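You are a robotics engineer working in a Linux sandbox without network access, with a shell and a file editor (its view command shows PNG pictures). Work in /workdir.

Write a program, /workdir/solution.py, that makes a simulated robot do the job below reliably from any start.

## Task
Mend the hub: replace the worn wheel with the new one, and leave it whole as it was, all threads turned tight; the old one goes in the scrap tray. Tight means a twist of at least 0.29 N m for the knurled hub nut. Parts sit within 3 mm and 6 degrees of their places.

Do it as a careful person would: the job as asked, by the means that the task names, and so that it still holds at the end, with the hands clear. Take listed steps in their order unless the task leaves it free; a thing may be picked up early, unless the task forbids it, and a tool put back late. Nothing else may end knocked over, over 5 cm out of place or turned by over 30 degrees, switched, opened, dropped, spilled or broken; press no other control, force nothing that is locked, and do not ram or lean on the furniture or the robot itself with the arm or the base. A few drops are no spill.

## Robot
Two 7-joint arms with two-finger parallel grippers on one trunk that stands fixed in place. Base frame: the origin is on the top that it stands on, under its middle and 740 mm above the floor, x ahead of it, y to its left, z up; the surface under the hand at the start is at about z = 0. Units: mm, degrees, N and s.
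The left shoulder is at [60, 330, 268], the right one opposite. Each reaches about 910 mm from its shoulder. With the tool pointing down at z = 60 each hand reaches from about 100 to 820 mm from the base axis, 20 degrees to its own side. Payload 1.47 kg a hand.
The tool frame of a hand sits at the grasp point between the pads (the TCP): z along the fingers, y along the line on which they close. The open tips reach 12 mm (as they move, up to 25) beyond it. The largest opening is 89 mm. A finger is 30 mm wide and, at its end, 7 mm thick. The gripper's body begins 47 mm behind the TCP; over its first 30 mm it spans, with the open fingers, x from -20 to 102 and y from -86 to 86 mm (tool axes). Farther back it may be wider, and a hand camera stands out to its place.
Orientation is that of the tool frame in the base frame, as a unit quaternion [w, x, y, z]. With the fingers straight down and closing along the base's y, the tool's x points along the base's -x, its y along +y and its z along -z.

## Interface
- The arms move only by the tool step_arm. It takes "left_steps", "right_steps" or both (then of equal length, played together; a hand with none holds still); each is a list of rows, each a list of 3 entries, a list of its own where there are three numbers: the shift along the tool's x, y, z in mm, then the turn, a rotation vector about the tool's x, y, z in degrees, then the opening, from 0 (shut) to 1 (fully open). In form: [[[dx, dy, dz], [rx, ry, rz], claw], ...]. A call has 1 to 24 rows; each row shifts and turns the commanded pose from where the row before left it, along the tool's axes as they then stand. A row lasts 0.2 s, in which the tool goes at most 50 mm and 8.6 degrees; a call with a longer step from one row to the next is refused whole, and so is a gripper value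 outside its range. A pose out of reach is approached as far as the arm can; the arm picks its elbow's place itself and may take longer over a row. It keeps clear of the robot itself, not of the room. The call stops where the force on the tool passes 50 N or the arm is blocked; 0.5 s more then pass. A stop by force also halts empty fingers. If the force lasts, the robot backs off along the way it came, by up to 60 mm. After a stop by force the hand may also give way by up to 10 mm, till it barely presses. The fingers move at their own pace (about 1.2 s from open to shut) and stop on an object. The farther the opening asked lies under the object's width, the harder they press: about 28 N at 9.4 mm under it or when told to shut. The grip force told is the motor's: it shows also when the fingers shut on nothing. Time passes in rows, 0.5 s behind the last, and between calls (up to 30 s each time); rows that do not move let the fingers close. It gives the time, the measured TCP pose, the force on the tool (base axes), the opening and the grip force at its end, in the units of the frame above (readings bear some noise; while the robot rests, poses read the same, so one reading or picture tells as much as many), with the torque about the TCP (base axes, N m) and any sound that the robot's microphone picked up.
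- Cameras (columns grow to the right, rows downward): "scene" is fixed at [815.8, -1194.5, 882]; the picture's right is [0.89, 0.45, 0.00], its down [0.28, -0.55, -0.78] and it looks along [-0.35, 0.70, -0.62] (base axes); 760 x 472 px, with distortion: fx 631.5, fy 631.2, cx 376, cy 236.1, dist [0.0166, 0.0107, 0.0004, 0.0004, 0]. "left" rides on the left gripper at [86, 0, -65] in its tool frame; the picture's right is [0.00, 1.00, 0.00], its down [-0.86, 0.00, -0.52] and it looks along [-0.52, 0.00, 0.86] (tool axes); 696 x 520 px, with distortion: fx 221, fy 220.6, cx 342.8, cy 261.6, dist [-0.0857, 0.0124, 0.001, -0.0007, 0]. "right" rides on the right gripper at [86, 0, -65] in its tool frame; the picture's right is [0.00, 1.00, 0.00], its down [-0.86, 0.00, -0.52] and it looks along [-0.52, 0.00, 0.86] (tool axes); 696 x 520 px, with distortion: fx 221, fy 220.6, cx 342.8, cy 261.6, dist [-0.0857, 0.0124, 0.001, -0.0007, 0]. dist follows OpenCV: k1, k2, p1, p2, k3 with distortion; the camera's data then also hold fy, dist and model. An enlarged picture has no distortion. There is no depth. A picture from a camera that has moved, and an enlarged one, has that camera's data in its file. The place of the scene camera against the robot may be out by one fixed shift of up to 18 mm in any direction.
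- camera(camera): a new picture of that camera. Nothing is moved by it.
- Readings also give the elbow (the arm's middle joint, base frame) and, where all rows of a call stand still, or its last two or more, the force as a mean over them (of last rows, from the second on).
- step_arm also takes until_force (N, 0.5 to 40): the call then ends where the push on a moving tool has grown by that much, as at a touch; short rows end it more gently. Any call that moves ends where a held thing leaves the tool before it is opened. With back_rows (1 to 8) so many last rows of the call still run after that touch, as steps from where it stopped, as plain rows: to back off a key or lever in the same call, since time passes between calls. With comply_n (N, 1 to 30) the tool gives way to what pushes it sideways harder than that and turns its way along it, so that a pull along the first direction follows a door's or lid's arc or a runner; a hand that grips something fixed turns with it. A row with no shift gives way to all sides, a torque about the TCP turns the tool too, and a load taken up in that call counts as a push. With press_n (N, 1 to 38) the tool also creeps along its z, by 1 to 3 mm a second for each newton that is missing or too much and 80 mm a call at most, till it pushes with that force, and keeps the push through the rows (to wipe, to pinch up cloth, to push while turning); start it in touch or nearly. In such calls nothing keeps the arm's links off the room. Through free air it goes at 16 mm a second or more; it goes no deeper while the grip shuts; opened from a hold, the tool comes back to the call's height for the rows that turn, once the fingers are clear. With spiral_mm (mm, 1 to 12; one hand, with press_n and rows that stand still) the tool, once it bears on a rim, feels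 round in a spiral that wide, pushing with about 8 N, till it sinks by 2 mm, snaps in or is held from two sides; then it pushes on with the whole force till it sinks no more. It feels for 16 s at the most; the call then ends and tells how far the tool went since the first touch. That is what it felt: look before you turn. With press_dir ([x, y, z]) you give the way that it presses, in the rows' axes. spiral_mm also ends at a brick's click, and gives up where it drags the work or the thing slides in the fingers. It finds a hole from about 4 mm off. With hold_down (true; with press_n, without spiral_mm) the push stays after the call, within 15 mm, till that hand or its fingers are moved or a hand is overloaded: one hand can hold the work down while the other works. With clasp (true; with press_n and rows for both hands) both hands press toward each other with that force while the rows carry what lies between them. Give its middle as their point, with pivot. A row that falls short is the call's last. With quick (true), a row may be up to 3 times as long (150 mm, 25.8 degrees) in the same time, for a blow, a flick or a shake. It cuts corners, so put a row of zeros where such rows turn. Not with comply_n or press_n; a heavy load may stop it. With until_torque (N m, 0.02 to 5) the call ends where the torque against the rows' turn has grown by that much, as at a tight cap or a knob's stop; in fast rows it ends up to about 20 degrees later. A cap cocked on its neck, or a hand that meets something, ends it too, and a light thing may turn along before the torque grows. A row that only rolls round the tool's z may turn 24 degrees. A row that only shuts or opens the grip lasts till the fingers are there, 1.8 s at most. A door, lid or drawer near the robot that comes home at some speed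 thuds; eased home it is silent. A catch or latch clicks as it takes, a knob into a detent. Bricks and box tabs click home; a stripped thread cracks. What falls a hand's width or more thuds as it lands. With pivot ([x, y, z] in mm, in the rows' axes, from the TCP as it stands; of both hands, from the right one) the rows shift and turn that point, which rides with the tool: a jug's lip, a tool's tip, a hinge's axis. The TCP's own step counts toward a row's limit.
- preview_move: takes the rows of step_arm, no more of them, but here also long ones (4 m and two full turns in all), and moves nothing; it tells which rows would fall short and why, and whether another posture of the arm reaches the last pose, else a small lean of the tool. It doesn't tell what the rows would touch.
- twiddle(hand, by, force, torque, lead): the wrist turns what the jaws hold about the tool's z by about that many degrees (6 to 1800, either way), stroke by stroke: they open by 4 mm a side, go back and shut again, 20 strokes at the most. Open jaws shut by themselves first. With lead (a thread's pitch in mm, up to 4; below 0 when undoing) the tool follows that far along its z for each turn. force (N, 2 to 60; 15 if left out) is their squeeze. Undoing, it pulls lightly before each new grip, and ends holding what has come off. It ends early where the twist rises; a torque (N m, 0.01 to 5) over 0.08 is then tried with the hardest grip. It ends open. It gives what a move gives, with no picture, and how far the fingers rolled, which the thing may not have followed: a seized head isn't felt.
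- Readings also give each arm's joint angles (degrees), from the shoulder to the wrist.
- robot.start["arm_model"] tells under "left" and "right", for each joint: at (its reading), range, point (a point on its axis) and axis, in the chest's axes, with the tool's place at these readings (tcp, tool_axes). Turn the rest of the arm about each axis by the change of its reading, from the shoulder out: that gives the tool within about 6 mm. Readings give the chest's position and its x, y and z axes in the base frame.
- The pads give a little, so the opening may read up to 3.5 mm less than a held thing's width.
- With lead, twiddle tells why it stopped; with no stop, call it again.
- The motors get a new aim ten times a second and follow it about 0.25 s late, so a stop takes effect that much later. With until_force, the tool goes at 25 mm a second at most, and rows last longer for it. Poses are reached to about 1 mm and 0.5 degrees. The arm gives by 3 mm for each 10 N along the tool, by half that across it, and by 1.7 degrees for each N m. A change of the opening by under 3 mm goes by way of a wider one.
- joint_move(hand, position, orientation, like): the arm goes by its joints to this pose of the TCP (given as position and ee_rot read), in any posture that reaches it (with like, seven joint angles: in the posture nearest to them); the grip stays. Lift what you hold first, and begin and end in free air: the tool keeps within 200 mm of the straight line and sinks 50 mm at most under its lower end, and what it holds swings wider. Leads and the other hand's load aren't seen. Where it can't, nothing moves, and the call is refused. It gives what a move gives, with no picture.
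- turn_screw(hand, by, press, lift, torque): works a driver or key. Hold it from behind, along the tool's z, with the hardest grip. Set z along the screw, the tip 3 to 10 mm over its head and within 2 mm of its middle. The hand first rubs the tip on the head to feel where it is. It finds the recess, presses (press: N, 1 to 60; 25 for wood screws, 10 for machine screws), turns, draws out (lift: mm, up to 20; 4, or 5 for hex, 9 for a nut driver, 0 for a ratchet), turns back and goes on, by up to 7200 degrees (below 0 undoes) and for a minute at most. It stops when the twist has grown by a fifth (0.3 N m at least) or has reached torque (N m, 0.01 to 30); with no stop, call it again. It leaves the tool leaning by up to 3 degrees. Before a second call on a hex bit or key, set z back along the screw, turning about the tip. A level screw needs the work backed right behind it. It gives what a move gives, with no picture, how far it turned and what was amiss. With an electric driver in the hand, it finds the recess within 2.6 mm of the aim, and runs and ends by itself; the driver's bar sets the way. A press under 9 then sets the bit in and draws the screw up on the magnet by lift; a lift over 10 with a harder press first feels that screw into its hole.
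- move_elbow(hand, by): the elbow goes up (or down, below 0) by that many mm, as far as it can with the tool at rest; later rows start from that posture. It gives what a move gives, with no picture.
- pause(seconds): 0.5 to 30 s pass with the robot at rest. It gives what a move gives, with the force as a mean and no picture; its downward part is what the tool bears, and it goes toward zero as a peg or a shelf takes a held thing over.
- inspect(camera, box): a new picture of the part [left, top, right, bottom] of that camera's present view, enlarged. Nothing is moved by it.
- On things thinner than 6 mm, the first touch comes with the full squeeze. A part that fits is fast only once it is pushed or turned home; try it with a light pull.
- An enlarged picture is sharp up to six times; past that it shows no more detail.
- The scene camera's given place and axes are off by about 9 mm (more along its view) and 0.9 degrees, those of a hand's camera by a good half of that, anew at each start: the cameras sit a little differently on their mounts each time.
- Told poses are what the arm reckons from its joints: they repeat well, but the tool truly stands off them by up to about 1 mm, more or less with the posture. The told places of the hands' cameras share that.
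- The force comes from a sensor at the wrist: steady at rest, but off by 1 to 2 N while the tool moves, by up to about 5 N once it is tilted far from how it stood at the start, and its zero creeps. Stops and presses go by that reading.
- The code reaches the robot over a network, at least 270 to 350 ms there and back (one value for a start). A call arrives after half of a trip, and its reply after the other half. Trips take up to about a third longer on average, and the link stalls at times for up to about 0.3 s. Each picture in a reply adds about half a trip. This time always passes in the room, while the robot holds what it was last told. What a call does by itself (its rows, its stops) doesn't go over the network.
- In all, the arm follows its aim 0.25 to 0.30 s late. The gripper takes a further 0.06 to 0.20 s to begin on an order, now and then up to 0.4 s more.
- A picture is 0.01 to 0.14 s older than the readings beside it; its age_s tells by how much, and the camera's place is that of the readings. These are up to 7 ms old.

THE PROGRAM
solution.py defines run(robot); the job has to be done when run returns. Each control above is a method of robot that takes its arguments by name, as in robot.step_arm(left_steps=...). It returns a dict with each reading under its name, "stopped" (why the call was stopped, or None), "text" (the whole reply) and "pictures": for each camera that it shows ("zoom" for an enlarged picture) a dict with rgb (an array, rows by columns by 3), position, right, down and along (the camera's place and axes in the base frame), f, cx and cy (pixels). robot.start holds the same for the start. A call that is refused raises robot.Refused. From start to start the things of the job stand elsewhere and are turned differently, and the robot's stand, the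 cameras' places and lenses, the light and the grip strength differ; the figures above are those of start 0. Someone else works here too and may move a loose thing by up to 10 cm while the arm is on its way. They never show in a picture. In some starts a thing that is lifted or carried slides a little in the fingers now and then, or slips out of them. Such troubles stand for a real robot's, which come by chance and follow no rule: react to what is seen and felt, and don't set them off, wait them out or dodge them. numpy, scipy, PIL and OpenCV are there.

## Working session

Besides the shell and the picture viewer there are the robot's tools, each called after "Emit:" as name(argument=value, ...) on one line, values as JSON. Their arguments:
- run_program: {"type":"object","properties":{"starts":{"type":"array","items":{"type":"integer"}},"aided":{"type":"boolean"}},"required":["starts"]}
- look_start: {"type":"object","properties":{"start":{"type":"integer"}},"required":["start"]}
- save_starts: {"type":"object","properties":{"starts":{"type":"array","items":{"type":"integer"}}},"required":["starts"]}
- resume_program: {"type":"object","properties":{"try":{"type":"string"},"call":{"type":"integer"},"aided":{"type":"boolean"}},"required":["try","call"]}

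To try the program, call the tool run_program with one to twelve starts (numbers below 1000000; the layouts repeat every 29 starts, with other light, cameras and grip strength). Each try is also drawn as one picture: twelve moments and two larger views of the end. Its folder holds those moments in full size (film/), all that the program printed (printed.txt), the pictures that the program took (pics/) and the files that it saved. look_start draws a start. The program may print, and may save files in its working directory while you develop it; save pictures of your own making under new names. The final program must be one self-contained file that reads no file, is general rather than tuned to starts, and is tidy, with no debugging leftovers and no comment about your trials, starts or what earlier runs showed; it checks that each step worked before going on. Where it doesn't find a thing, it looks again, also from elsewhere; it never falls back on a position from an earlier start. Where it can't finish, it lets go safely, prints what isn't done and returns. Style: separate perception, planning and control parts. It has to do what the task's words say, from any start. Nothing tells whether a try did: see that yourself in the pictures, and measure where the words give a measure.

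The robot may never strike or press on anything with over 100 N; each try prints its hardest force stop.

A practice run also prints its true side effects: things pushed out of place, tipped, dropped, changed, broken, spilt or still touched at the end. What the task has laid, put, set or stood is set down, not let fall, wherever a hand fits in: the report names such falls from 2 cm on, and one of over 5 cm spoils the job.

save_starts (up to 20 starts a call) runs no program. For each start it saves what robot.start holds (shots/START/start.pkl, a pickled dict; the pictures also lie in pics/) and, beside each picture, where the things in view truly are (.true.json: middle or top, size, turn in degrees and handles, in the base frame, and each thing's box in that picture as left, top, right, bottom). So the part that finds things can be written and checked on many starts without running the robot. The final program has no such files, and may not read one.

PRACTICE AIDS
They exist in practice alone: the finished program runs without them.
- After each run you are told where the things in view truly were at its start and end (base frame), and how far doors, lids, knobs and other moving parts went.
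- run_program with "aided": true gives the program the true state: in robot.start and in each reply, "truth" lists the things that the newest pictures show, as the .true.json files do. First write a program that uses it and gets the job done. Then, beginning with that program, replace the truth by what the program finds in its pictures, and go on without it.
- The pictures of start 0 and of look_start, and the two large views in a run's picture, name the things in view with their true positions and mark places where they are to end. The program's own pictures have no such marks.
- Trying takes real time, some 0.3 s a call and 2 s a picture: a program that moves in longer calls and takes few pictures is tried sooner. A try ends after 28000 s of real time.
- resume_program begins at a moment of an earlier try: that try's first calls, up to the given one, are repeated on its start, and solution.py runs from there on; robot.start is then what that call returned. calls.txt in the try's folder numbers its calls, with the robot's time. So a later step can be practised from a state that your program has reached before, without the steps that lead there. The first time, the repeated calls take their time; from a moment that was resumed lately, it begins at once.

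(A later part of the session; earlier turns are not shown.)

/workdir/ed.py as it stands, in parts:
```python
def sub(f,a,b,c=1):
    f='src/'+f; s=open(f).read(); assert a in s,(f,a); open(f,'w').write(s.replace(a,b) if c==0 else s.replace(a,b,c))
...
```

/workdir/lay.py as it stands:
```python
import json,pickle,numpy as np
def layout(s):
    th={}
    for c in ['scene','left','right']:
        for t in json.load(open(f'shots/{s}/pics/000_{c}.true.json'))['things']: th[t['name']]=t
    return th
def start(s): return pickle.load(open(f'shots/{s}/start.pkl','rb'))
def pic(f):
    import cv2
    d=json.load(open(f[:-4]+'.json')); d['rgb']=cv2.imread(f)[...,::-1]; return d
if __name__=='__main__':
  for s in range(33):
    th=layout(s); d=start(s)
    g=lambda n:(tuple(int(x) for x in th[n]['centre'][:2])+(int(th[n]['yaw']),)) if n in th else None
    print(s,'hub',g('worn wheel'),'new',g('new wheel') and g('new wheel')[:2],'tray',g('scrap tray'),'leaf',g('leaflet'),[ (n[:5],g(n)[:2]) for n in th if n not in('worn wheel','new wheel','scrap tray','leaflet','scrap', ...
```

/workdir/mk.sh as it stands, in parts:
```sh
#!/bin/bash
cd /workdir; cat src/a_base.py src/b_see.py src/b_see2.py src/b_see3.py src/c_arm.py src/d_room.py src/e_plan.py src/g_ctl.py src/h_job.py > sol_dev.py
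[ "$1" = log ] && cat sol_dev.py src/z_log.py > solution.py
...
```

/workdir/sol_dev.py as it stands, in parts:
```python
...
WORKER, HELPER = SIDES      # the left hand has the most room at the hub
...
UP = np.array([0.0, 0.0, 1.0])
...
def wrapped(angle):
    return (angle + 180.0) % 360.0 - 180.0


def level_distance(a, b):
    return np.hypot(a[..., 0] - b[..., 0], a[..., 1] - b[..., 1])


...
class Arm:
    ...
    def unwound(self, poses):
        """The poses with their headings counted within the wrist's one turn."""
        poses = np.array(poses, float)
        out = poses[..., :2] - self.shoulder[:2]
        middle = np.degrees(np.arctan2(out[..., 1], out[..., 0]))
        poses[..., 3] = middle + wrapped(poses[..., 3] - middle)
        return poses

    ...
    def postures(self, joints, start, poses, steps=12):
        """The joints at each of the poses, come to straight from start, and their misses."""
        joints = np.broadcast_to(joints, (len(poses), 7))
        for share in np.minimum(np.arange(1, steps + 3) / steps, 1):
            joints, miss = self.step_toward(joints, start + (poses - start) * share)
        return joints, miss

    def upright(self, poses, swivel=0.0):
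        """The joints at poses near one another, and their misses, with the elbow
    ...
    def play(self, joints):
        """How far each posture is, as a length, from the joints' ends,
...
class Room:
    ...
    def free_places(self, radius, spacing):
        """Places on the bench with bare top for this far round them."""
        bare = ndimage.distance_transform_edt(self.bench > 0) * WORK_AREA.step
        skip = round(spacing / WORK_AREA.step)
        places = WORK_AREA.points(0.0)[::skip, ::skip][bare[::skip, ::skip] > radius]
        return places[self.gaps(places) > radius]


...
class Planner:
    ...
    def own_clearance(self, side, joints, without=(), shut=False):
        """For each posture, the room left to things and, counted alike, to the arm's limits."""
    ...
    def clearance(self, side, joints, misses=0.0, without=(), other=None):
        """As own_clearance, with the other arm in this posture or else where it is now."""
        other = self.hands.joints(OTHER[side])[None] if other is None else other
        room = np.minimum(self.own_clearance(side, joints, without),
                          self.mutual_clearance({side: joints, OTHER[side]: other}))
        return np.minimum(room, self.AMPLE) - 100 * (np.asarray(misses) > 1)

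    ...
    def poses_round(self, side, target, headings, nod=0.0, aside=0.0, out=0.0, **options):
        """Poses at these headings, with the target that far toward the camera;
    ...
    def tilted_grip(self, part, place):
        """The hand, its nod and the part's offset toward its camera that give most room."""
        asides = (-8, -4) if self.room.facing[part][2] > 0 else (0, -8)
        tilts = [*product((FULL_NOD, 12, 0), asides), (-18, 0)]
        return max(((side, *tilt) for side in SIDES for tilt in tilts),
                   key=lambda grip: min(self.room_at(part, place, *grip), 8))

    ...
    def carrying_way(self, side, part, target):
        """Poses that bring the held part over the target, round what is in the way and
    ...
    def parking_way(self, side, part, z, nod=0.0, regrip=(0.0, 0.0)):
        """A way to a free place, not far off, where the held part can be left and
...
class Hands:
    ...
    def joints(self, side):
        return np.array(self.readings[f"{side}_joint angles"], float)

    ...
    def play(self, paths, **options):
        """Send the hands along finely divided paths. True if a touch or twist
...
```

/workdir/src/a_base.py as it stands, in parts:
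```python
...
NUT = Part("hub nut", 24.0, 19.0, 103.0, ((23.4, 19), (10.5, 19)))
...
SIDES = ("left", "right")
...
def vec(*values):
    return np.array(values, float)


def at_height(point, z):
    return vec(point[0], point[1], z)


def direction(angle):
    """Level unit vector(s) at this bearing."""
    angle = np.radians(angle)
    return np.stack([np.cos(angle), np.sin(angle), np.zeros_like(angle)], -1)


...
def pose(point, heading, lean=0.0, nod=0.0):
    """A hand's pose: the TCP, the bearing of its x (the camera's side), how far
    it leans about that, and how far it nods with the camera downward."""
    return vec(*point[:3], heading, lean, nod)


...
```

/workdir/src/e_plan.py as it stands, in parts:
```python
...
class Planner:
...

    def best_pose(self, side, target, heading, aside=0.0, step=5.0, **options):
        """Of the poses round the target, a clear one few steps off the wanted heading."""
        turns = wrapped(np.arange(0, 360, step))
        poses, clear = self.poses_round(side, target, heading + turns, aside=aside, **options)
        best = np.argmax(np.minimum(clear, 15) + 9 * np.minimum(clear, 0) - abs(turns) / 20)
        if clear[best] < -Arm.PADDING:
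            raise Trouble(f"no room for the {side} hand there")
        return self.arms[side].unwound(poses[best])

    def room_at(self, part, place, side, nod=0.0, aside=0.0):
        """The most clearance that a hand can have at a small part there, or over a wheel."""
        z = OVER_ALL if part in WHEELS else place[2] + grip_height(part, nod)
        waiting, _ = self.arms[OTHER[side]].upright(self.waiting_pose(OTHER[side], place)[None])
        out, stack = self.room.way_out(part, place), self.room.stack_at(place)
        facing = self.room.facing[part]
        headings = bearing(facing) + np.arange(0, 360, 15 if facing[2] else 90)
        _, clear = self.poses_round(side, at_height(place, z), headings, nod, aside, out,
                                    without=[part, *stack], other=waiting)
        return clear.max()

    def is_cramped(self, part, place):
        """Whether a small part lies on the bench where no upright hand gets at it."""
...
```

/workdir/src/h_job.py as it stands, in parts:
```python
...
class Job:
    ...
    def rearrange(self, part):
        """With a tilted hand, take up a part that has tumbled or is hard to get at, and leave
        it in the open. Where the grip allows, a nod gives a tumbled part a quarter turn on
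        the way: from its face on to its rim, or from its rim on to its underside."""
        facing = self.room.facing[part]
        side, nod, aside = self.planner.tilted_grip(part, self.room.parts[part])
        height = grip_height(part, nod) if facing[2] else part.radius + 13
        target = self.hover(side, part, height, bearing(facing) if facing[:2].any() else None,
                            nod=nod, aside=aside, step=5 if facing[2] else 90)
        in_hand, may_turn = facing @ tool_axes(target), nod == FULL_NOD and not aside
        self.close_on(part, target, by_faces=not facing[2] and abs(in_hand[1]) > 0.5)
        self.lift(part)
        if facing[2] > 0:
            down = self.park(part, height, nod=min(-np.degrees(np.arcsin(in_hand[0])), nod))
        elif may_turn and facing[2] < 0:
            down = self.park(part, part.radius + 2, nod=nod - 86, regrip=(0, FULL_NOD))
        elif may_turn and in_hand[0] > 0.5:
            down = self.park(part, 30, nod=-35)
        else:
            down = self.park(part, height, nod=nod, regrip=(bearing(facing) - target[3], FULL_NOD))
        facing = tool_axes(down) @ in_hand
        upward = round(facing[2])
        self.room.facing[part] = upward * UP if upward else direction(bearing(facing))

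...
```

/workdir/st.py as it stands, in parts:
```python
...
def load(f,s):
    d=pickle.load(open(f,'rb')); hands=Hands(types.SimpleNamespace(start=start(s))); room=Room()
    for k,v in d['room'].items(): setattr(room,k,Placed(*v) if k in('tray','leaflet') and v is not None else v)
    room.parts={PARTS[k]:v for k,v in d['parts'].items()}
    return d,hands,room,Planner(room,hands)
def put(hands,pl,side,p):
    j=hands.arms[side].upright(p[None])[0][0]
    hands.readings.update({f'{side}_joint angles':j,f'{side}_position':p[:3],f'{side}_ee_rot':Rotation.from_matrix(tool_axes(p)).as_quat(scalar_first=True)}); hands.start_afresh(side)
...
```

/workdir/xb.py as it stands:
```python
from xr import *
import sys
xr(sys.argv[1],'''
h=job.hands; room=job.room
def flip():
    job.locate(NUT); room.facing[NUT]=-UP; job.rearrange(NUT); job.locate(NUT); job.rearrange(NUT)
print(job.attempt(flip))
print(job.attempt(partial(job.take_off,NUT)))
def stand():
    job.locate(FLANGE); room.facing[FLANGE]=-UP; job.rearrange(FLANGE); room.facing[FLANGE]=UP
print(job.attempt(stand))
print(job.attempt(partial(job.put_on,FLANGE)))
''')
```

```bash
cd /workdir && ls runs/057_start78 | head -50; cut -c1-220 runs/057_start78/log.txt | head -150; cat lg.sh br.sh
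```

```text
calls.txt
film
film.png
joints.txt
log.txt
pics
printed.txt
solution.py
state18.pkl
state29.pkl
state31.pkl
state4.pkl
state44.pkl
state57.pkl
state63.pkl
state65.pkl
state89.pkl
state99.pkl
3 434.5 join l[437.2 -157.6 172.8] h-52.2 F[-0.2 0. -0.4] T0.0 w88.8 
  -> fit_rings  [ 437.8 -157.4    0.9] 1.00
  -> fit_rings  [ 438.1 -157.9    2.6] 0.47
  -> locate hub nut [ 437.6 -157.1    0. ]
== rearrange hub nut
5 438.7 join l[437.7 -156.6 172.2] h2.7 F[-0.5 -0.1 -0.2] T0.0 w88.8 
6 440.8 step l[437.3 -157.3 55.7] h2.7 F[-0.1 0. 0. ] T0.0 w65.9 
7 443.0 step l[437.8 -157.5 28.1] h2.7 F[-0.5 0.1 -0.1] T0.0 w65.9 {'until_force': 8} 
8 444.6 step l[437.9 -157.6 28.4] h2.7 F[-0.4 -0.1 -0. ] T0.01 w47.2 
     truth knurled hub nut [436, -158, 153, 131, 0]
9 447.5 step l[437. -157.9 171.6] h2.7 F[-0.1 -0.3 -2.5] T-0.01 w47.2 
     truth knurled hub nut [119, 137, 163, 110, 71]
10 454.2 step l[100.7 136.2 170.6] h2.7 F[0.5 -0.3 -1.8] T0.03 w46.4 
     truth knurled hub nut [122, 137, 41, 96, 86]
11 456.6 step l[102.5 136. 42.7] h2.4 F[0.5 -0.2 -1.8] T0.04 w46.4 
     truth knurled hub nut [122, 137, 29, 96, 86]
12 458.1 step l[102.1 136. 31.6] h2.4 F[0.5 -0.1 -2. ] T0.01 w46.4 {'until_force': 10} 
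     truth knurled hub nut [122, 137, 24, 96, 86]
13 460.3 step l[102.4 136. 25.2] h2.4 F[0.2 -0.4 0.5] T0.04 w46.4 {'until_force': 4.0} stopped in row 6 (left hand): the force on the tool changed by as much as was asked; the c
     truth knurled hub nut [120, 138, 24, 92, 90]
14 461.9 step l[102.4 136. 25.2] h2.5 F[0.3 -0.3 -0.3] T0.05 w62.1 
15 463.7 step l[101.9 136.4 172.3] h2.3 F[0.3 0.2 -0.7] T-0.01 w62.1 
16 465.4 step l[101.9 136.2 172.7] h2.3 F[0.5 -0. -0.6] T0.02 w88.8 
17 469.9 join l[120.7 220.5 171.4] h-102.7 F[0.1 0. -0.2] T0.0 w88.8 
  -> find_standing hub nut (array([120.7, 138.8,   0. ]), array([-1., -0.,  0.]))
  -> locate hub nut [120.7 138.8   0. ]
== rearrange hub nut
19 472.9 join l[120.7 138.4 172.2] h-88.4 F[-0.1 -0.2 0.1] T0.0 w88.8 
20 475.0 step l[120.6 138.8 64.1] h-88.4 F[-0.1 -0.3 -0.3] T0.0 w65.9 
21 477.2 step l[120.3 139.2 36.9] h-88.4 F[-0.1 -0.2 0.2] T0.0 w65.9 {'until_force': 8} 
22 479.2 step l[120.2 139.4 36.6] h-88.4 F[-0.2 -0.1 0.2] T0.0 w18.9 
     truth knurled hub nut [120, 138, 158, 92, 90]
23 482.1 step l[120.1 139.9 170.8] h-88.4 F[-0.2 -0.2 -2.1] T0.0 w18.9 
     truth knurled hub nut [124, 53, 41, 137, 90]
24 486.5 step l[123. 53.6 54.5] h-43.2 F[0.1 -0.1 -1.8] T0.01 w18.9 
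     truth knurled hub nut [124, 53, 30, 137, 90]
25 487.9 step l[123. 53.7 42.8] h-43.2 F[0. -0.1 -1.6] T0.0 w18.9 {'until_force': 10} 
     truth knurled hub nut [124, 53, 23, 137, 90]
26 490.2 step l[122.9 53.6 36.8] h-43.2 F[0.3 0. -1.7] T0.02 w18.9 {'until_force': 4.0} stopped in row 6 (left hand): the force on the tool changed by as much as was asked; the c
27 491.7 step l[122.8 53.8 36.5] h-43.2 F[0. -0.2 -0.3] T0.0 w32.8 
28 493.5 step l[123.6 53.6 172.8] h-43.2 F[-0.3 -0.1 -0.2] T-0.01 w32.8 
29 495.6 step l[123.5 53.5 172.4] h-43.2 F[-0.3 -0.1 -0.1] T-0.01 w88.8 
== take_off hub nut
30 497.7 join l[133.1 138.4 171.8] h-97.5 F[-0.1 -0.3 -0.3] T0.0 w88.8 
  -> find_standing hub nut (array([123.9,  52.8,   0. ]), array([-0.7, -0.7, -0. ]))
  -> locate hub nut [123.9  52.8   0. ]
== rearrange hub nut
32 500.5 join l[123.8 52.6 171.8] h-43.6 F[0. -0.2 -0.5] T0.0 w88.8 
33 502.6 step l[123.7 53.3 64.2] h-43.6 F[-0.3 -0.1 0.2] T-0.01 w65.9 
34 504.8 step l[124.2 53.2 37.3] h-43.5 F[-0.4 -0.2 -0.2] T-0.02 w65.9 {'until_force': 8} 
35 506.9 step l[124.1 53.4 37. ] h-43.5 F[-0.1 -0.1 -0.2] T0.01 w18.9 
     truth knurled hub nut [124, 53, 158, 137, 90]
36 509.7 step l[123.2 53.5 171.9] h-43.5 F[0.2 0. -1.7] T0.01 w18.9 
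     truth knurled hub nut [439, -156, 42, -178, 90]
37 518.2 step l[437.9 -156.5 56.1] h1.4 F[0.2 -0.1 -1.6] T0.0 w18.9 
     truth knurled hub nut [439, -156, 29, -178, 90]
38 519.7 step l[437.9 -156.8 43.6] h1.4 F[-0.2 -0.4 -1.6] T-0.01 w18.9 {'until_force': 10} 
     truth knurled hub nut [439, -156, 23, -178, 90]
39 521.7 step l[438.2 -156.3 37.2] h1.4 F[-0.7 0.7 1.6] T-0.01 w18.9 {'until_force': 4.0} 
40 523.6 step l[438. -156. 37.2] h1.4 F[-0.1 -0.1 -0.3] T0.0 w32.8 
41 525.5 step l[437.8 -156.3 171. ] h1.4 F[-0.2 -0.1 -0.2] T0.0 w32.8 
42 527.4 step l[437.7 -155.8 170.3] h1.4 F[-0.1 0. -0.2] T0.01 w88.8 
43 529.6 join l[385. -89.1 172.1] h-52.3 F[0.3 0. 0.2] T-0.01 w88.8 
  -> find_standing hub nut (array([ 439.1, -156.3,    0. ]), array([ 0., -1., -0.]))
  -> locate hub nut [ 439.1 -156.3    0. ]
== rearrange hub nut
45 532.5 join l[439.2 -156.3 171.8] h1.6 F[0. 0. -0.6] T0.0 w88.8 
46 534.5 step l[438.5 -156. 63.8] h1.3 F[0.3 0. 0. ] T0.0 w65.6 
47 536.8 step l[438.6 -155.6 36.5] h1.3 F[0. 0. 0.] T0.0 w65.6 {'until_force': 8} 
48 538.8 step l[438.6 -155.6 36.6] h1.3 F[0.1 -0.1 -0.1] T-0.01 w18.9 
     truth knurled hub nut [439, -156, 157, -178, 90]
49 541.7 step l[438.5 -156.6 170.5] h1.2 F[-0.1 0.1 -2.4] T0.0 w18.9 
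     truth knurled hub nut [123, 55, 39, 136, 90]
50 547.7 step l[122. 55.2 55.9] h-43.9 F[0.1 0.1 -1.6] T0.01 w18.9 
     truth knurled hub nut [123, 54, 27, 136, 90]
51 549.2 step l[122.4 54.8 44.3] h-43.9 F[-0.1 -0.3 -1.7] T0.0 w18.9 {'until_force': 10} 
     truth knurled hub nut [123, 54, 24, 136, 90]
52 550.9 step l[122.3 54.8 40.9] h-43.9 F[0.1 -0.2 -1.6] T0.01 w18.9 {'until_force': 4.0} stopped in row 5 (left hand): the force on the tool changed by as much as was asked; the c
     truth knurled hub nut [120, 58, 24, 136, 90]
53 552.4 step l[122.3 54.8 40.7] h-43.9 F[0. 0.1 0. ] T0.01 w32.8 
54 554.2 step l[122.2 54.7 172. ] h-43.9 F[0. -0.2 -0.8] T0.0 w32.8 
55 556.1 step l[122.3 54.8 172. ] h-43.9 F[-0. -0.2 -0.2] T0.0 w88.8 
56 558.2 join l[133.5 138.7 171.4] h-97.5 F[0. -0.3 -0.5] T-0.01 w88.8 
  -> find_standing hub nut (array([119.6,  57.4,   0. ]), array([-0.7, -0.7, -0. ]))
  -> locate hub nut [119.6  57.4   0. ]
== rearrange hub nut
58 562.3 join l[149.7 -0.6 219.6] h-42.5 F[0.2 0.2 -0.3] T-0.01 w88.8 
59 564.5 join l[119.4 58.1 171.8] h45.8 F[0.1 0.1 -0.3] T0.0 w88.8 
60 566.5 step l[119.7 56.5 63.8] h46.2 F[0.2 0.1 -0.3] T-0.01 w65.9 
61 568.8 step l[118.5 57.4 36.8] h46.2 F[0.5 0.1 -0.1] T-0.02 w65.9 {'until_force': 8} 
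62 570.4 step l[118.7 57.2 37.1] h46.0 F[0.6 -0.1 0. ] T-0.01 w47.2 
     truth knurled hub nut [161, 94, 10, 161, 0]
63 573.7 step l[119.4 56.5 171.8] h46.1 F[0.1 0.2 -0.2] T-0.01 w28.0 stopped in row 10 (left hand): the held thing left the tool; the commanded pose is now the
  !! rearrange hub nut stopped in row 10 (left hand): the held thing left the tool; the commanded pose is now the measured one
  !! take_off hub nut stopped in row 10 (left hand): the held thing left the tool; the commanded pose is now the measured one
== let_go 
64 574.9 step l[119.3 56.5 171.6] h46.1 F[0.3 0.1 -0.4] T-0.01 w40.0 
65 576.8 step l[119.3 56.5 171.6] h46.1 F[0.3 -0.2 -0.3] T-0.02 w88.8 
== take_off hub nut
66 580.3 join l[131.1 142.7 171.7] h-97.9 F[0. -0.1 -0.1] T-0.01 w88.8 
  !! find_standing hub nut the hub nut doesn't stand there
68 583.0 join l[171.2 104.3 249.5] h-137.8 F[0.2 0.2 -0.3] T-0.01 w88.8 
70 587.7 join l[49.5 60.6 249.8] h-2.7 F[0.5 -0.2 -0.3] T0.01 w88.8 
  -> likely_places hub nut [array([159.6,  93.4,   0. ]), array([ 359.6, -266.6,    0. ]), array([-190.4,  -20.6,    0. ]), array([-154.4,  -12.6,    0. ])]
72 591.9 join l[159.2 93.9 171.6] h-43.7 F[0.4 0. -0.1] T-0.01 w88.8 
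  -> fit_rings  [159.7  94.9  -3.4] 1.00
  -> fit_rings  [161.1  93.1   2.1] 0.52
  -> locate hub nut [160.7  94.    0. ]
74 594.0 step l[161.1 93.8 171.9] h-38.6 F[0.2 -0.2 -0.3] T-0.01 w88.8 
75 596.0 step l[160.5 93.1 52.2] h-38.6 F[0.4 -0.1 -0.1] T0.0 w65.9 
  -> fit_rings  [161.1  93.6  -0.1] 1.00
  -> fit_rings  [161.7  93.2   5.5] 1.00
77 599.0 step l[161.1 92.8 25.3] h-38.6 F[0.3 0.1 0.1] T0.0 w65.9 {'until_force': 8} 
78 600.6 step l[161.1 93. 25.4] h-38.6 F[0.5 0.4 0.3] T0.0 w47.2 
     truth knurled hub nut [160, 94, 135, 157, 0]
79 603.2 step l[160.8 93.7 151.6] h-38.7 F[0.2 0. -2.6] T0.0 w46.4 
     truth knurled hub nut [102, 52, 28, -113, 1]
80 607.8 step l[102.1 51.8 44. ] h51.1 F[0.3 0.1 -1.8] T0.0 w46.4 
     truth knurled hub nut [102, 52, 16, -113, 1]
81 609.3 step l[102.2 52. 31.4] h51.1 F[0.5 -0.1 -2.1] T-0.01 w46.4 {'until_force': 10} 
     truth knurled hub nut [102, 53, 10, -113, 0]
82 611.5 step l[102.1 52.2 26. ] h51.1 F[0.2 -0.1 -1.9] T0.0 w46.4 {'until_force': 4.0} stopped in row 6 (left hand): the force on the tool changed by as much as was asked; the c
83 612.9 step l[102.1 52. 25.6] h51.1 F[0.3 0.1 -0.5] T-0.01 w61.6 
84 614.8 step l[102.2 51.7 172.5] h51.0 F[0.4 0.4 0.4] T-0.01 w61.6 
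85 616.4 step l[102.4 51.3 172.3] h51.1 F[0.2 0. -0.3] T0.0 w88.8 
86 619.4 join r[-210.4 -720.2 420.3] h-124.8 F[-1. -0.3 0.6] T-0.01 w88.8 
87 622.7 join l[300. -160.4 220. ] h-19.9 F[0.2 0.3 -0.4] T-0.01 w88.8 
88 625.1 join l[269.1 -325.1 171.8] h-97.5 F[0.2 -0.1 -0.2] T0.0 w88.8 
  -> fit_rings  [ 269.3 -325.2   -0.4] 0.96
  -> locate outer flange [ 269.2 -325.3    0. ]
== rearrange outer flange
90 628.6 step l[269.4 -325.4 45.3] h-97.4 F[0.2 -0.1 -0.3] T0.0 w75.5 
91 630.7 step l[269.6 -325.9 23. ] h-97.4 F[0.3 -0.1 -0.2] T0.0 w75.5 {'until_force': 8} 
92 632.3 step l[269.5 -326.1 23.3] h-97.4 F[0.2 0.1 -0.1] T-0.01 w57.6 
     truth outer flange [270, -325, 154, -90, 0]
93 635.2 step l[269.9 -324.9 170.6] h-97.4 F[0. 0. -3.4] T-0.01 w57.6 
     truth outer flange [480, -197, 25, -45, 0]
94 639.7 step l[480. -197.5 40.9] h-52.1 F[0.1 0.1 -2.2] T-0.01 w57.6 
     truth outer flange [480, -198, 12, -45, 0]
95 641.1 step l[480.2 -197.9 28.5] h-52.1 F[0.2 0. -2.4] T0.0 w57.6 {'until_force': 10} 
     truth outer flange [480, -198, 7, -45, 0]
96 643.6 step l[479.8 -197.8 23.3] h-52.1 F[0.2 0. -1.8] T0.0 w57.6 {'until_force': 4.0} stopped in row 6 (left hand): the force on the tool changed by as much as was asked; the c
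97 645.0 step l[479.8 -197.8 23.4] h-52.1 F[0.2 0.1 -0.7] T0.0 w72.0 
98 647.0 step l[480.2 -198.2 171.8] h-52.1 F[0.2 -0.2 -0.2] T-0.01 w72.0 
99 648.4 step l[480.1 -198.2 171.4] h-52.1 F[0.3 -0.1 -0.3] T-0.01 w88.8 
== put_on outer flange
100 651.3 join r[300.1 -499.7 400. ] h-34.9 F[-0.9 -0.2 0.7] T-0.02 w88.8 
  -> fit_rings  [ 480.1 -197.4   -0.3] 0.91
  -> locate outer flange [ 480.2 -197.5    0. ]
102 654.4 step l[480.2 -197.5 44.8] h-52.1 F[0. -0.2 -0.3] T-0.01 w76.0 
#!/bin/bash
# lg.sh try from to
sed -n "/$2/,/${3:-ZZZZ}/p" runs/$1/log.txt | sed -E 's/ w(88.[0-9]|89.[0-9]|0.[0-9])//g; s/ T-?0.0[0-3]? / /g; s/ step//; s/until_//; s/stopped in row ([0-9]+) \(([a-z]+) hand\)/STOP\1/; s/^([0-9]+) [0-9.]+/\1/' | cut -c1-${4:-150} | head -${5:-60}
#!/bin/bash
# br.sh try maxlines : brief log
grep -E "==|!!|truth|-> locate" runs/$1/log.txt | cut -c1-90 | sed 's/ *truth /t /; s/knurled hub //; s/keyed //; s/outer //; s/  */ /g' | head -${2:-40}
```

```bash
cd /workdir && cat > t_stand.py <<'EOF'
from st import *
for st_,p,f in ((18,(120.7,138.8),0),(31,(123.9,52.8),45),(44,(439.1,-156.3),90),(57,(119.6,57.4),45)):
    d,hands,room,pl=load(f'runs/057_start78/state{st_}.pkl',20)
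    put(hands,pl,'right',pl.WAITING['right']); put(hands,pl,'left',pl.WAITING['left'])
    room.facing[NUT]=direction(f); place=vec(*p,0)
    print(p,pl.tilted_grip(NUT,place))
    for side in SIDES:
        ps,c=pl.poses_round(side,at_height(place,37),f+np.arange(0,360,90),23,0,np.zeros(3),without=[NUT])
        print('  ',side,c)
        for z in (37,100,172):
            j,m=hands.arms[side].upright(pose(at_height(place,z),f,nod=23)[None]); print('      ',z,j,hands.arms[side].play(j),pl.own_clearance(side,j,[NUT]))
EOF
python3 t_stand.py; cat runs/057_start78/printed.txt; grep -n "grip_height" -A8 src/a_base.py | head -30
```

```text
(120.7, 138.8) ('left', 23.0, 0)
   left [ -16.3 -526.4  -43.3   17.5]
       37 [[ 56.8 -18.   -0.  171.9  28.7  42.9  32.7]] [69.7] [-16.3]
       100 [[ 53.9 -33.7  -0.1 169.4  21.3  60.1  40.5]] [104.2] [-16.3]
       172 [[ 52.1 -43.3  -0.2 162.1  18.3  76.5  45.3]] [129.7] [-8.4]
   right [-42.7 -20.5  25.  -16.8]
       37 [[ 74.7  23.1  -0.  121.4  31.3  46.4  50.6]] [76.9] [-16.3]
       100 [[ 73.9  15.5  -0.  120.4  27.6  54.1  55.5]] [92.3] [-16.3]
       172 [[ 73.1   8.9  -0.  116.6  24.6  63.8  60.3]] [111.6] [-8.4]
(123.9, 52.8) ('left', 23.0, 0)
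   left [ 7.3 -4.9 -4.3 14.6]
       37 [[ 72.1 -11.3  -0.  168.7  61.4  23.4  59.8]] [30.7] [7.3]
       100 [[ 66.5 -29.2  -0.1 170.2  37.8  36.3  81.1]] [56.7] [7.3]
       172 [[ 62.8 -41.6  -0.1 164.9  27.8  52.8  91.4]] [83.6] [20.4]
   right [-37.7  16.7  -4.3 -10.5]
       37 [[ 74.9  18.2  -0.  127.2  13.7  55.6  20.1]] [95.2] [7.3]
       100 [[ 74.5  10.5  -0.  125.3  12.3  64.9  22.2]] [113.9] [7.3]
       172 [[ 74.1   4.   -0.  120.5  11.3  76.1  24.4]] [136.1] [20.4]
(439.1, -156.3) ('left', 23.0, 0)
   left [-14.6 -24.   -9.9  15.8]
       37 [[ 50.5  34.6  -0.3 107.8  38.   24.2 107.2]] [32.4] [-14.6]
       100 [[ 49.5  27.1  -0.2 108.4  30.6  30.3 114.6]] [44.5] [14.]
       172 [[ 48.5  20.4  -0.1 105.9  24.6  38.7 121.1]] [53.9] [46.7]
   right [-14.6 -24.   -9.9  25. ]
       37 [[ 32.8  18.3   0.  128.1 -25.6  49.5 -37.7]] [83.1] [-14.6]
       100 [[ 33.6  10.3   0.  126.7 -22.5  58.3 -41.9]] [100.5] [14.]
       172 [[ 34.3   3.4   0.  122.4 -20.2  68.9 -45.9]] [121.8] [46.7]
(119.6, 57.4) ('left', 23.0, 0)
   left [ 13.3 -11.4  -4.7  14.2]
       37 [[ 72.8 -12.5  -0.  169.9  61.7  23.1  60.1]] [30.2] [13.3]
       100 [[ 66.9 -31.   -0.1 171.4  37.4  36.6  82. ]] [57.2] [13.3]
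       172 [[ 63.  -43.4  -0.1 165.9  27.5  53.4  92.2]] [82.8] [23.8]
   right [-40.2  14.2  -4.7  -8.5]
       37 [[ 75.6  18.7  -0.  126.4  13.9  55.7  20.6]] [95.5] [13.3]
       100 [[ 75.2  11.1  -0.  124.6  12.5  65.   22.8]] [114.] [13.3]
       172 [[ 74.8   4.6  -0.  119.8  11.5  76.1  24.9]] [136.1] [23.8]
True
Trouble: stopped in row 10 (left hand): the held thing left the tool; the commanded pose is now the measured one.
True
True
True
160:def grip_height(part, nod=0.0):
161-    """The TCP's height over a small part's underside, with the tips just clear of it."""
162-    return vec(tip_reach(2 * part.radius), FINGER_WIDTH / 2, 0) @ direction(abs(nod)) + 2.0
163-
164-
165-def clasp_poses(station, gap=0.0):
166-    """Both hands' poses, each this far off touching a wheel's rim. A station is the middle
167-    of the wheel's underside, the bearing from it of the left hand, and that hand's lean.
168-
```

```bash
cd /workdir && cat > t_stand2.py <<'EOF'
from st import *
import sol_dev
d,hands,room,pl=load(f'runs/057_start78/state31.pkl',20)
print(room.hub,room.rest,room.parts,room.tray.place,room.leaflet.place)
put(hands,pl,'right',pl.WAITING['right'])
for here,kw in ((pose(vec(123.2,53.5,172),-43.5,nod=23),dict(z=37,nod=23,regrip=(88.5,23))),(pose(vec(437,-157.9,172),2.7,nod=23),dict(z=26,nod=-63,regrip=(0,23)))):
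    put(hands,pl,'left',here)
    room.parts[NUT]=at_height(here,0)
    side='left';arm=hands.arms[side];part=NUT;z=kw['z'];nod=kw['nod'];regrip=kw['regrip']
    places = room.free_places(part.radius + 22, 21)
    places = places[(level_distance(places, room.hub) < 480) & (places[:, 0] > 90)& (level_distance(places, pl.arms[WORKER].shoulder) < 690)]
    print(len(places),places[:,:2].tolist())
    poses=arm.unwound([pose(at_height(place, z), here[3] + angle, nod=nod) for place in places for angle in range(0, 360, 45)])
    cl=[]
    for rise, angle, nodding in [(0, 0, nod), (here[2] - z, 0, nod), (0, *regrip)]:
        g=arm.unwound(poses + pose(rise * UP, angle, nod=nodding - nod))
        cl.append(pl.clearance(side,*arm.postures(hands.joints(side),here,g),(part,)))
    cl=np.array(cl); o=np.argsort(-cl.min(0))[:8]
    for i in o: print(poses[i],cl[:,i],round(pl.carrying_way(side,part,poses[i])[0],1))
    print(pl.parking_way('left',NUT,**kw)[-1])
EOF
python3 t_stand2.py
```

```text
[ 307.7 -201.5    0. ] [129. -76.  56.] {Part(name='new wheel', radius=75.0, height=13.0, seat=66.0, rings=((74.75, 13), (34, 13), (17.25, 13))): array([ 307.1, -201. ,   66. ]), Part(name='worn wheel', radius=75.0, height=13.0, seat=66.0, rings=((74.75, 13), (34, 13), (17.25, 13))): array([ 507.4, -469.6,    4. ]), Part(name='hub nut', radius=24.0, height=19.0, seat=103.0, rings=((23.4, 19), (10.5, 19))): array([123.9,  52.8,   0. ]), Part(name='keyed collar', radius=22.0, height=10.0, seat=93.0, rings=((21.35, 10), (22.15, 9.2), (11.3, 10))): array([249., -52.,   0.]), Part(name='outer flange', radius=29.0, height=14.0, seat=79.0, rings=((28, 14), (29, 13), (11.2, 14))): array([ 270., -325.,    0.])} [ 519.3 -471.8    0. ] [399. -43.   0.]
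84 [[102.0, -220.0], [102.0, -199.0], [102.0, -178.0], [102.0, 137.0], [102.0, 158.0], [102.0, 179.0], [102.0, 200.0], [102.0, 221.0], [123.0, -241.0], [123.0, -220.0], [123.0, -199.0], [123.0, -178.0], [123.0, 137.0], [123.0, 158.0], [123.0, 179.0], [123.0, 200.0], [123.0, 221.0], [144.0, -262.0], [144.0, -241.0], [144.0, -220.0], [144.0, -199.0], [144.0, -178.0], [144.0, 137.0], [144.0, 158.0], [144.0, 179.0], [144.0, 200.0], [144.0, 221.0], [144.0, 242.0], [165.0, -346.0], [165.0, -325.0], [165.0, -304.0], [165.0, -283.0], [165.0, -262.0], [165.0, -241.0], [165.0, -220.0], [165.0, -199.0], [165.0, -178.0], [165.0, 116.0], [165.0, 137.0], [165.0, 158.0], [165.0, 179.0], [165.0, 200.0], [165.0, 221.0], [165.0, 242.0], [186.0, -346.0], [186.0, -325.0], [186.0, -304.0], [186.0, -283.0], [186.0, -262.0], [186.0, -241.0], [186.0, -157.0], [186.0, 137.0], [186.0, 158.0], [186.0, 179.0], [186.0, 200.0], [186.0, 221.0], [186.0, 242.0], [207.0, -283.0], [207.0, 179.0], [207.0, 200.0], [207.0, 221.0], [207.0, 242.0], [207.0, 263.0], [228.0, 221.0], [228.0, 242.0], [228.0, 263.0], [249.0, 263.0], [417.0, -136.0], [438.0, -241.0], [438.0, -220.0], [438.0, -199.0], [438.0, -178.0], [438.0, -157.0], [438.0, -136.0], [459.0, -220.0], [459.0, -199.0], [459.0, -178.0], [459.0, -157.0], [480.0, -199.0], [480.0, -178.0], [480.0, -157.0], [501.0, -199.0], [501.0, -178.0], [522.0, -178.0]]
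[ 480.  -199.    37.  -223.5    0.    23. ] [20.  13.8 19.9] 3.3
[ 501.  -199.    37.  -223.5    0.    23. ] [25.  11.9 12.7] 2.1
[ 480.  -178.    37.  -223.5    0.    23. ] [16.7 11.1 10. ] 1.5
[ 102.   158.    37.  -133.5    0.    23. ] [13.3 17.5 10. ] -44.2
[ 501.  -178.    37.  -223.5    0.    23. ] [18.2  9.3 25. ] 0.3
[102.  158.   37.  -88.5   0.   23. ] [25.  25.   9.2] -20.6
[ 522.  -178.    37.  -223.5    0.    23. ] [ 9.5  7.6 18.8] 2.6
[102.  179.   37.  -88.5   0.   23. ] [25.  25.   6.6] -28.3
[ 438.  -157.    37.     1.5    0.    23. ]
83 [[102.0, -220.0], [102.0, -199.0], [102.0, -178.0], [102.0, 53.0], [102.0, 74.0], [102.0, 95.0], [102.0, 116.0], [102.0, 137.0], [102.0, 158.0], [102.0, 179.0], [102.0, 200.0], [102.0, 221.0], [123.0, -241.0], [123.0, -220.0], [123.0, -199.0], [123.0, -178.0], [123.0, 53.0], [123.0, 74.0], [123.0, 95.0], [123.0, 116.0], [123.0, 137.0], [123.0, 158.0], [123.0, 179.0], [123.0, 200.0], [123.0, 221.0], [144.0, -262.0], [144.0, -241.0], [144.0, -220.0], [144.0, -199.0], [144.0, -178.0], [144.0, 53.0], [144.0, 74.0], [144.0, 95.0], [144.0, 116.0], [144.0, 137.0], [144.0, 158.0], [144.0, 179.0], [144.0, 200.0], [144.0, 221.0], [144.0, 242.0], [165.0, -346.0], [165.0, -325.0], [165.0, -304.0], [165.0, -283.0], [165.0, -262.0], [165.0, -241.0], [165.0, -220.0], [165.0, -199.0], [165.0, -178.0], [165.0, 95.0], [165.0, 116.0], [165.0, 137.0], [165.0, 158.0], [165.0, 179.0], [165.0, 200.0], [165.0, 221.0], [165.0, 242.0], [186.0, -346.0], [186.0, -325.0], [186.0, -304.0], [186.0, -283.0], [186.0, -262.0], [186.0, -241.0], [186.0, -157.0], [186.0, 137.0], [186.0, 158.0], [186.0, 179.0], [186.0, 200.0], [186.0, 221.0], [186.0, 242.0], [207.0, -283.0], [207.0, 179.0], [207.0, 200.0], [207.0, 221.0], [207.0, 242.0], [207.0, 263.0], [228.0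, 221.0], [228.0, 242.0], [228.0, 263.0], [249.0, 263.0], [438.0, -241.0], [501.0, -199.0], [522.0, -178.0]]
[207.  263.   26.   47.7   0.  -63. ] [-4.5 11.9 -2.2] -29.0
[102.  137.   26.    2.7   0.  -63. ] [-5.1 25.   2.1] 17.0
[102.  116.   26.   92.7   0.  -63. ] [-3.5 -2.7 -6.6] -8.4
[123.  158.   26.    2.7   0.  -63. ] [-6.7 25.  -6.9] 12.9
[102.  158.   26.    2.7   0.  -63. ] [-7.4 25.  11.7] 18.0
[144.   74.   26.   47.7   0.  -63. ] [-7.5 15.1  4.4] -7.5
[123.  179.   26.    2.7   0.  -63. ] [-8.9 11.8 -1. ] 4.8
[102.  179.   26.    2.7   0.  -63. ] [-9.9 12.7  1.2] 5.4
[102.  137.   26.    2.7   0.  -63. ]
```

```bash
cd /workdir && cat > e1.py <<'EOF'
from ed import *
sub('e_plan.py','''    def best_pose(self, side, target, heading, aside=0.0, step=5.0, **options):
        """Of the poses round the target, a clear one few steps off the wanted heading."""
        turns = wrapped(np.arange(0, 360, step))
        poses, clear = self.poses_round(side, target, heading + turns, aside=aside, **options)
        best = np.argmax(np.minimum(clear, 15) + 9 * np.minimum(clear, 0) - abs(turns) / 20)
''','''    def best_pose(self, side, target, heading, aside=0.0, square=False, **options):
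        """Of the poses round the target, a roomy one near the wanted heading.
        With square, that very heading if it is free at all, else one square to it."""
        step, enough = (90, 3) if square else (5, 15)
        turns = wrapped(np.arange(0, 360, step))
        poses, clear = self.poses_round(side, target, heading + turns, aside=aside, **options)
        best = np.argmax(np.minimum(clear, enough) + 9 * np.minimum(clear, 0) - abs(turns) / 20)
''')
sub('e_plan.py','''        """The most clearance that a hand can have at a small part there, or over a wheel."""
''','''        """The most clearance that a hand can have at a small part there, or over a wheel.
        At a part on its rim, headings from which it can't be laid flat count for little."""
''')
sub('e_plan.py','''        return clear.max()

''','''        return clear.max() if facing[2] else max(clear[0], clear.max() / self.AMPLE)

''')
sub('h_job.py','nod=nod, aside=aside, step=5 if facing[2] else 90)','nod=nod, aside=aside, square=not facing[2])')
EOF
python3 e1.py; ./mk.sh; python3 t_stand.py | grep -v "^   "; python3 xb.py runs/049_start78/state205.pkl
```

```text
(120.7, 138.8) ('right', -18, 0)
(123.9, 52.8) ('left', 12, 0)
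(439.1, -156.3) ('left', 12, 0)
(119.6, 57.4) ('left', 23.0, 0)
```

Emit:
resume_program(try="049_start78", call=205, aided=true)

```text
start 78: the program ran to its end; ended at 821 s after 179 calls; force stops 0; side effects: none; picture: runs/058_start78/film.png
truly, at the start (base frame, mm): new wheel middle [131.0, -76.0, 63.0], turned -58.0 degrees; outer flange middle [308.0, -202.0, 86.0], turned -45.0 degrees; keyed collar middle [308.0, -202.0, 98.0], turned -45.0 degrees; knurled hub nut middle [308.0, -202.0, 113.0], turned -45.0 degrees; worn wheel middle [308.0, -202.0, 73.0], turned -45.0 degrees; scrap top [520.0, -474.0, 4.0], turned -75.0 degrees; leaflet middle [445.0, 35.0, 133.0], turned -27.0 degrees; scrap tray middle [520.0, -474.0, 13.0], turned -75.0 degrees; wheel rest middle [131.0, -76.0, 33.0], turned -58.0 degrees
truly, at the end (base frame, mm): new wheel middle [307.0, -201.0, 73.0], turned -67.0 degrees; outer flange middle [307.0, -202.0, 86.0], turned -50.0 degrees; keyed collar middle [250.0, -53.0, 5.0], turned -6.0 degrees; knurled hub nut middle [120.0, 160.0, 24.0], turned 92.0 degrees; worn wheel middle [509.0, -471.0, 11.0], turned -46.0 degrees; scrap top [520.0, -475.0, 4.0], turned -75.0 degrees; wheel rest middle [131.0, -76.0, 33.0], turned -58.0 degrees; leaflet middle [445.0, 35.0, 133.0], turned -27.0 degrees; scrap tray middle [520.0, -475.0, 13.0], turned -75.0 degrees
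True
Trouble: no free place for the hub nut.
Trouble: no clear way for the right arm.
Trouble: no clear way for the right arm.
Trouble: no clear way for the right arm.
Trouble: no clear way for the right arm.
Trouble: no clear way for the right arm.
Trouble: no clear way for the right arm.
Trouble: no clear way for the right arm.
False
True
Trouble: the outer flange doesn't go on to the spindle.
True
```

```bash
cd /workdir && ./lg.sh 058_start78 'find_standing' 'ZZZ' 130 150 | grep -v fit_rings | sed -n '1,135p'
```

```text
  -> find_standing hub nut (array([119.3, 116.6,   0. ]), array([-1., -0.,  0.]))
  -> locate hub nut [119.3 116.6   0. ]
== rearrange hub nut
19 join l[270.8 40.2 400.2] h-50.1 F[0. 0. -0.3] 
20 join r[149. -80.1 320.3] h-32.6 F[-1.1 -0.1 0.5] 
21 join r[118.8 116.7 172. ] h1.9 F[-0.7 0.1 0.7] 
22 r[120. 116.2 63.3] h1.8 F[-1. 0.1 0.5] w65.9 
23 r[120.1 116.5 36.5] h1.8 F[-1. 0. 0.5] w65.9 {'force': 8} 
24 r[120.1 116.3 36.6] h1.8 F[-1. 0.1 0.6] w46.7 
     truth knurled hub nut [120, 116, 159, 92, 90]
25 r[120. 116.1 171.9] h2.0 F[-1. 0.2 -1. ] w46.7 
     truth knurled hub nut [485, -203, 157, -137, 72]
26 r[481. -199.7 169.2] h136.7 F[-1.3 0. -1.3] w46.7 
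     truth knurled hub nut [481, -199, 41, -133, 90]
27 r[480.3 -198. 53.7] h137.2 F[-1.4 0.1 -1.2] T-0.05 w46.7 
     truth knurled hub nut [481, -200, 29, -133, 90]
28 r[480.4 -198.9 41.9] h137.1 F[-1.3 0. -1.2] T-0.04 w46.7 {'force': 10} 
     truth knurled hub nut [481, -199, 24, -133, 90]
29 r[480.1 -198.8 36.9] h137.1 F[-1.1 -0.1 -1.2] T-0.05 w46.7 {'force': 4.0} STOP6: the force on the tool changed by as much as wa
     truth knurled hub nut [480, -201, 24, -133, 90]
30 r[480.3 -198.9 36.6] h137.1 F[-1.2 0. 0.6] T-0.05 w62.1 
31 r[480.6 -198.9 172.3] h137.1 F[-1.3 0. 0.5] T-0.06 w62.1 
32 r[480.5 -198.5 171.8] h137.1 F[-1.3 -0. 0.6] T-0.06 
== take_off hub nut
33 join r[299.7 -500.4 400.2] h-35.2 F[-1.3 0. 0.5] 
34 join l[426.7 -131.9 171.9] h-51.3 F[-0.3 0.2 -0.3] 
  -> find_standing hub nut (array([ 480.3, -201.1,    0. ]), array([ 0.7, -0.7, -0. ]))
  -> locate hub nut [ 480.3 -201.1    0. ]
== rearrange hub nut
36 join l[479.9 -201.2 171.9] h137.4 F[-0.2 -0.2 -0.4] 
37 l[481. -201.1 64.3] h137.4 F[0.4 0.3 -0.4] T-0.04 w65.6 
38 l[481.4 -201.6 36.5] h137.4 F[0.5 0. -0.4] w65.6 {'force': 8} 
39 l[481.4 -201.5 36.7] h137.4 F[0.4 0.1 -0.5] w47.2 
     truth knurled hub nut [480, -200, 159, -133, 90]
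40 l[481.2 -201.1 171.6] h137.4 F[0.5 0. -2.5] w47.2 
     truth knurled hub nut [95, 81, 162, -126, 141]
41 l[102.8 73.2 169.7] h137.8 F[-0.3 -0.3 -1.9] w47.2 
     truth knurled hub nut [95, 82, 41, -125, 148]
42 l[103.7 73.7 46.5] h137.8 F[0.1 -0.1 -1.5] w47.2 
     truth knurled hub nut [95, 82, 28, -126, 148]
43 l[102.9 73.6 34.2] h137.7 F[-0.1 0. -1.6] w47.2 {'force': 10} 
     truth knurled hub nut [95, 82, 22, -126, 148]
44 l[103.4 73.4 28. ] h137.6 F[-0.1 -0.2 0.4] w47.2 {'force': 4.0} STOP6: the force on the tool changed by as much as was asked; t
     truth knurled hub nut [100, 79, 10, -118, 180]
45 l[103.4 73.4 28. ] h137.6 F[-0.1 -0.4 0.1] w61.6 
46 l[102.9 74.3 172.2] h137.6 F[0. 0. 0.] w61.6 
47 l[102.3 73.6 171.8] h137.6 F[0.1 -0.1 -0.1] 
48 join l[101.8 73.9 171.4] h137.4 F[0.5 0.3 -0.2] 
  -> locate hub nut [100.1  79.1  -0. ]
== rearrange hub nut
50 join l[99.6 79.4 171.7] h177.5 F[0.5 -0.2 -0.1] 
51 l[100.7 78.7 56.3] h177.5 F[0.6 0.1 -0.3] w65.6 
52 l[101.6 78.4 28.5] h177.5 F[0.2 -0.1 -0.2] w65.6 {'force': 8} 
53 l[101.6 78.4 28.6] h177.5 F[0.4 -0.1 0. ] w47.7 
     truth knurled hub nut [100, 79, 154, -118, 180]
54 l[100.7 78.9 172.8] h177.5 F[0.3 0. -2.1] w47.7 
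  !! rearrange hub nut no free place for the hub nut
  !! take_off hub nut no free place for the hub nut
== let_go 
     truth knurled hub nut [100, 79, 152, -118, 180]
55 l[101. 78.7 171.3] h177.5 F[0.5 0.2 -2.1] w47.7 
     truth knurled hub nut [447, -159, 154, 71, 157]
56 l[437.3 -159. 172.2] h-2.5 F[0.3 0.2 -1.9] w46.7 
     truth knurled hub nut [447, -159, 27, 71, 157]
57 l[438. -158.5 44.3] h-2.7 F[0.7 -0.2 -1.7] w46.7 
     truth knurled hub nut [449, -159, 15, 72, 164]
58 l[439. -158.6 33. ] h-2.6 F[1.4 0.5 1.1] w46.4 {'force': 10} 
     truth knurled hub nut [448, -159, 13, 72, 174]
59 l[438.5 -158.6 31.2] h-2.7 F[0.7 0. -1.7] w46.4 {'force': 4.0} STOP5: the force on the tool changed by as much as was asked; th
     truth knurled hub nut [449, -158, 10, 73, 180]
60 l[438.1 -158.4 32. ] h-2.7 F[0.4 -0.1 -0.5] w62.1 
61 l[438.2 -158.5 171.7] h-2.6 F[0.8 0.2 -0.6] w62.1 
62 l[438. -158.6 171.9] h-2.7 F[0.2 -0.1 -0.4] 
== take_off hub nut
63 l[438. -156.8 172. ] h-2.7 F[0.4 -0.6 -0.4] 
  -> locate hub nut [ 450.  -158.7    0. ]
== rearrange hub nut
65 l[449.8 -159.1 171.7] h-2.5 F[0.3 -0.1 0.1] 
66 l[449.8 -158.9 54.6] h-2.5 F[0.4 0. -0.1] w65.9 
67 l[449.3 -158.2 26.9] h-2.5 F[-0.2 0. 0.1] w65.9 {'force': 8} 
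68 l[449. -158.5 27.2] h-2.5 F[0.1 -0.2 0.3] w46.4 
     truth knurled hub nut [451, -159, 149, 73, 179]
69 l[449.9 -158.8 171.5] h-2.5 F[0. 0.1 -1.8] w46.4 
     truth knurled hub nut [122, 51, 24, 28, 179]
70 l[121.7 50.6 46. ] h-47.2 F[0.5 0.2 -2. ] w46.4 
     truth knurled hub nut [122, 51, 12, 28, 179]
71 l[121.5 50.3 34.6] h-47.2 F[0.2 -0.3 -1.9] w46.4 {'force': 10} 
     truth knurled hub nut [122, 51, 10, 28, 180]
72 l[121.4 50.8 32. ] h-47.2 F[0.1 -0.3 -2. ] w46.4 {'force': 4.0} STOP4: the force on the tool changed by as much as was asked; t
73 l[121.4 50.7 32. ] h-47.2 F[0.4 -0.3 -0.5] w62.1 
74 l[121.6 51.1 172. ] h-47.2 F[0.2 -0.5 -0.3] w62.1 
75 l[121.5 50.9 172. ] h-47.2 F[0.2 -0.2 -0.2] 
76 l[122.9 52.9 172.1] h-47.6 F[0.2 -0.1 -0.2] 
  -> locate hub nut [121.8  50.8   0. ]
== rearrange hub nut
78 join l[121.5 50.6 172.4] h-42.4 F[0.3 0.1 -0.2] 
79 l[121.5 51. 55.7] h-42.6 F[0.2 -0.1 0. ] w65.9 
80 l[121.5 51.1 28.3] h-42.6 F[0.4 -0.3 0.2] w65.9 {'force': 8} 
81 l[121.7 50.7 28.5] h-42.8 F[0.2 -0.2 0.2] w47.2 
     truth knurled hub nut [122, 52, 153, 28, 180]
82 l[122. 51.9 171.6] h-42.8 F[0.2 -0.1 -1.7] w47.2 
     truth knurled hub nut [122, 159, 43, 91, 94]
83 l[102.5 157.8 43.7] h2.8 F[0.7 0.3 -1.8] w47.2 
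     truth knurled hub nut [122, 159, 31, 91, 94]
84 l[102.3 157.5 31.8] h2.6 F[0.7 0.2 -1.8] w47.2 {'force': 10} 
     truth knurled hub nut [122, 159, 25, 91, 94]
85 l[102.5 158.3 25.2] h2.7 F[0.7 -0.1 -1.9] w46.7 {'force': 4.0} STOP6: the force on the tool changed by as much as was asked; th
     truth knurled hub nut [120, 160, 24, 92, 90]
86 l[102.5 158.1 25. ] h2.5 F[0.6 -0.3 0. ] T0.05 w61.6 
87 l[102.9 158.2 171.4] h2.9 F[0.8 -0.1 -0.4] w61.6 
88 l[102.8 158.1 171.5] h3.1 F[0.8 -0.1 -0.3] 
89 join l[150.5 79.6 219.9] h-3.3 F[0. 0. -0.4] 
90 join l[270.2 39.8 399.8] h-49.9 F[-0.1 0.3 0. ] 
91 join r[150. -79.6 219.3] h70.0 F[-0.9 -0.3 0.6] 
92 join r[94.6 72.8 172.2] h85.1 F[-0.9 -0.2 0.5] 
  -> find_standing hub nut (array([122. , 160.2,   0. ]), array([ 1.,  0., -0.]))
  -> locate hub nut [122.  160.2   0. ]
== rearrange hub nut
  !! rearrange hub nut no clear way for the right arm
  !! take_off hub nut no clear way for the right arm
== let_go 
== take_off hub nut
94 r[89.2 79.7 171.6] h68.1 F[-1.2 -0.3 0.7] 
  -> find_standing hub nut (array([120. , 159.8,   0. ]), array([ 1.,  0., -0.]))
  -> locate hub nut [120.  159.8   0. ]
== rearrange hub nut
  !! rearrange hub nut no clear way for the right arm
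  !! take_off hub nut no clear way for the right arm
== let_go 
== take_off hub nut
96 r[88.4 80.5 171.6] h68.1 F[-1. -0.3 0.4] 
  -> find_standing hub nut (array([119.8, 160.1,   0. ]), array([ 1.,  0., -0.]))
  -> locate hub nut [119.8 160.1   0. ]
== rearrange hub nut
  !! rearrange hub nut no clear way for the right arm
```

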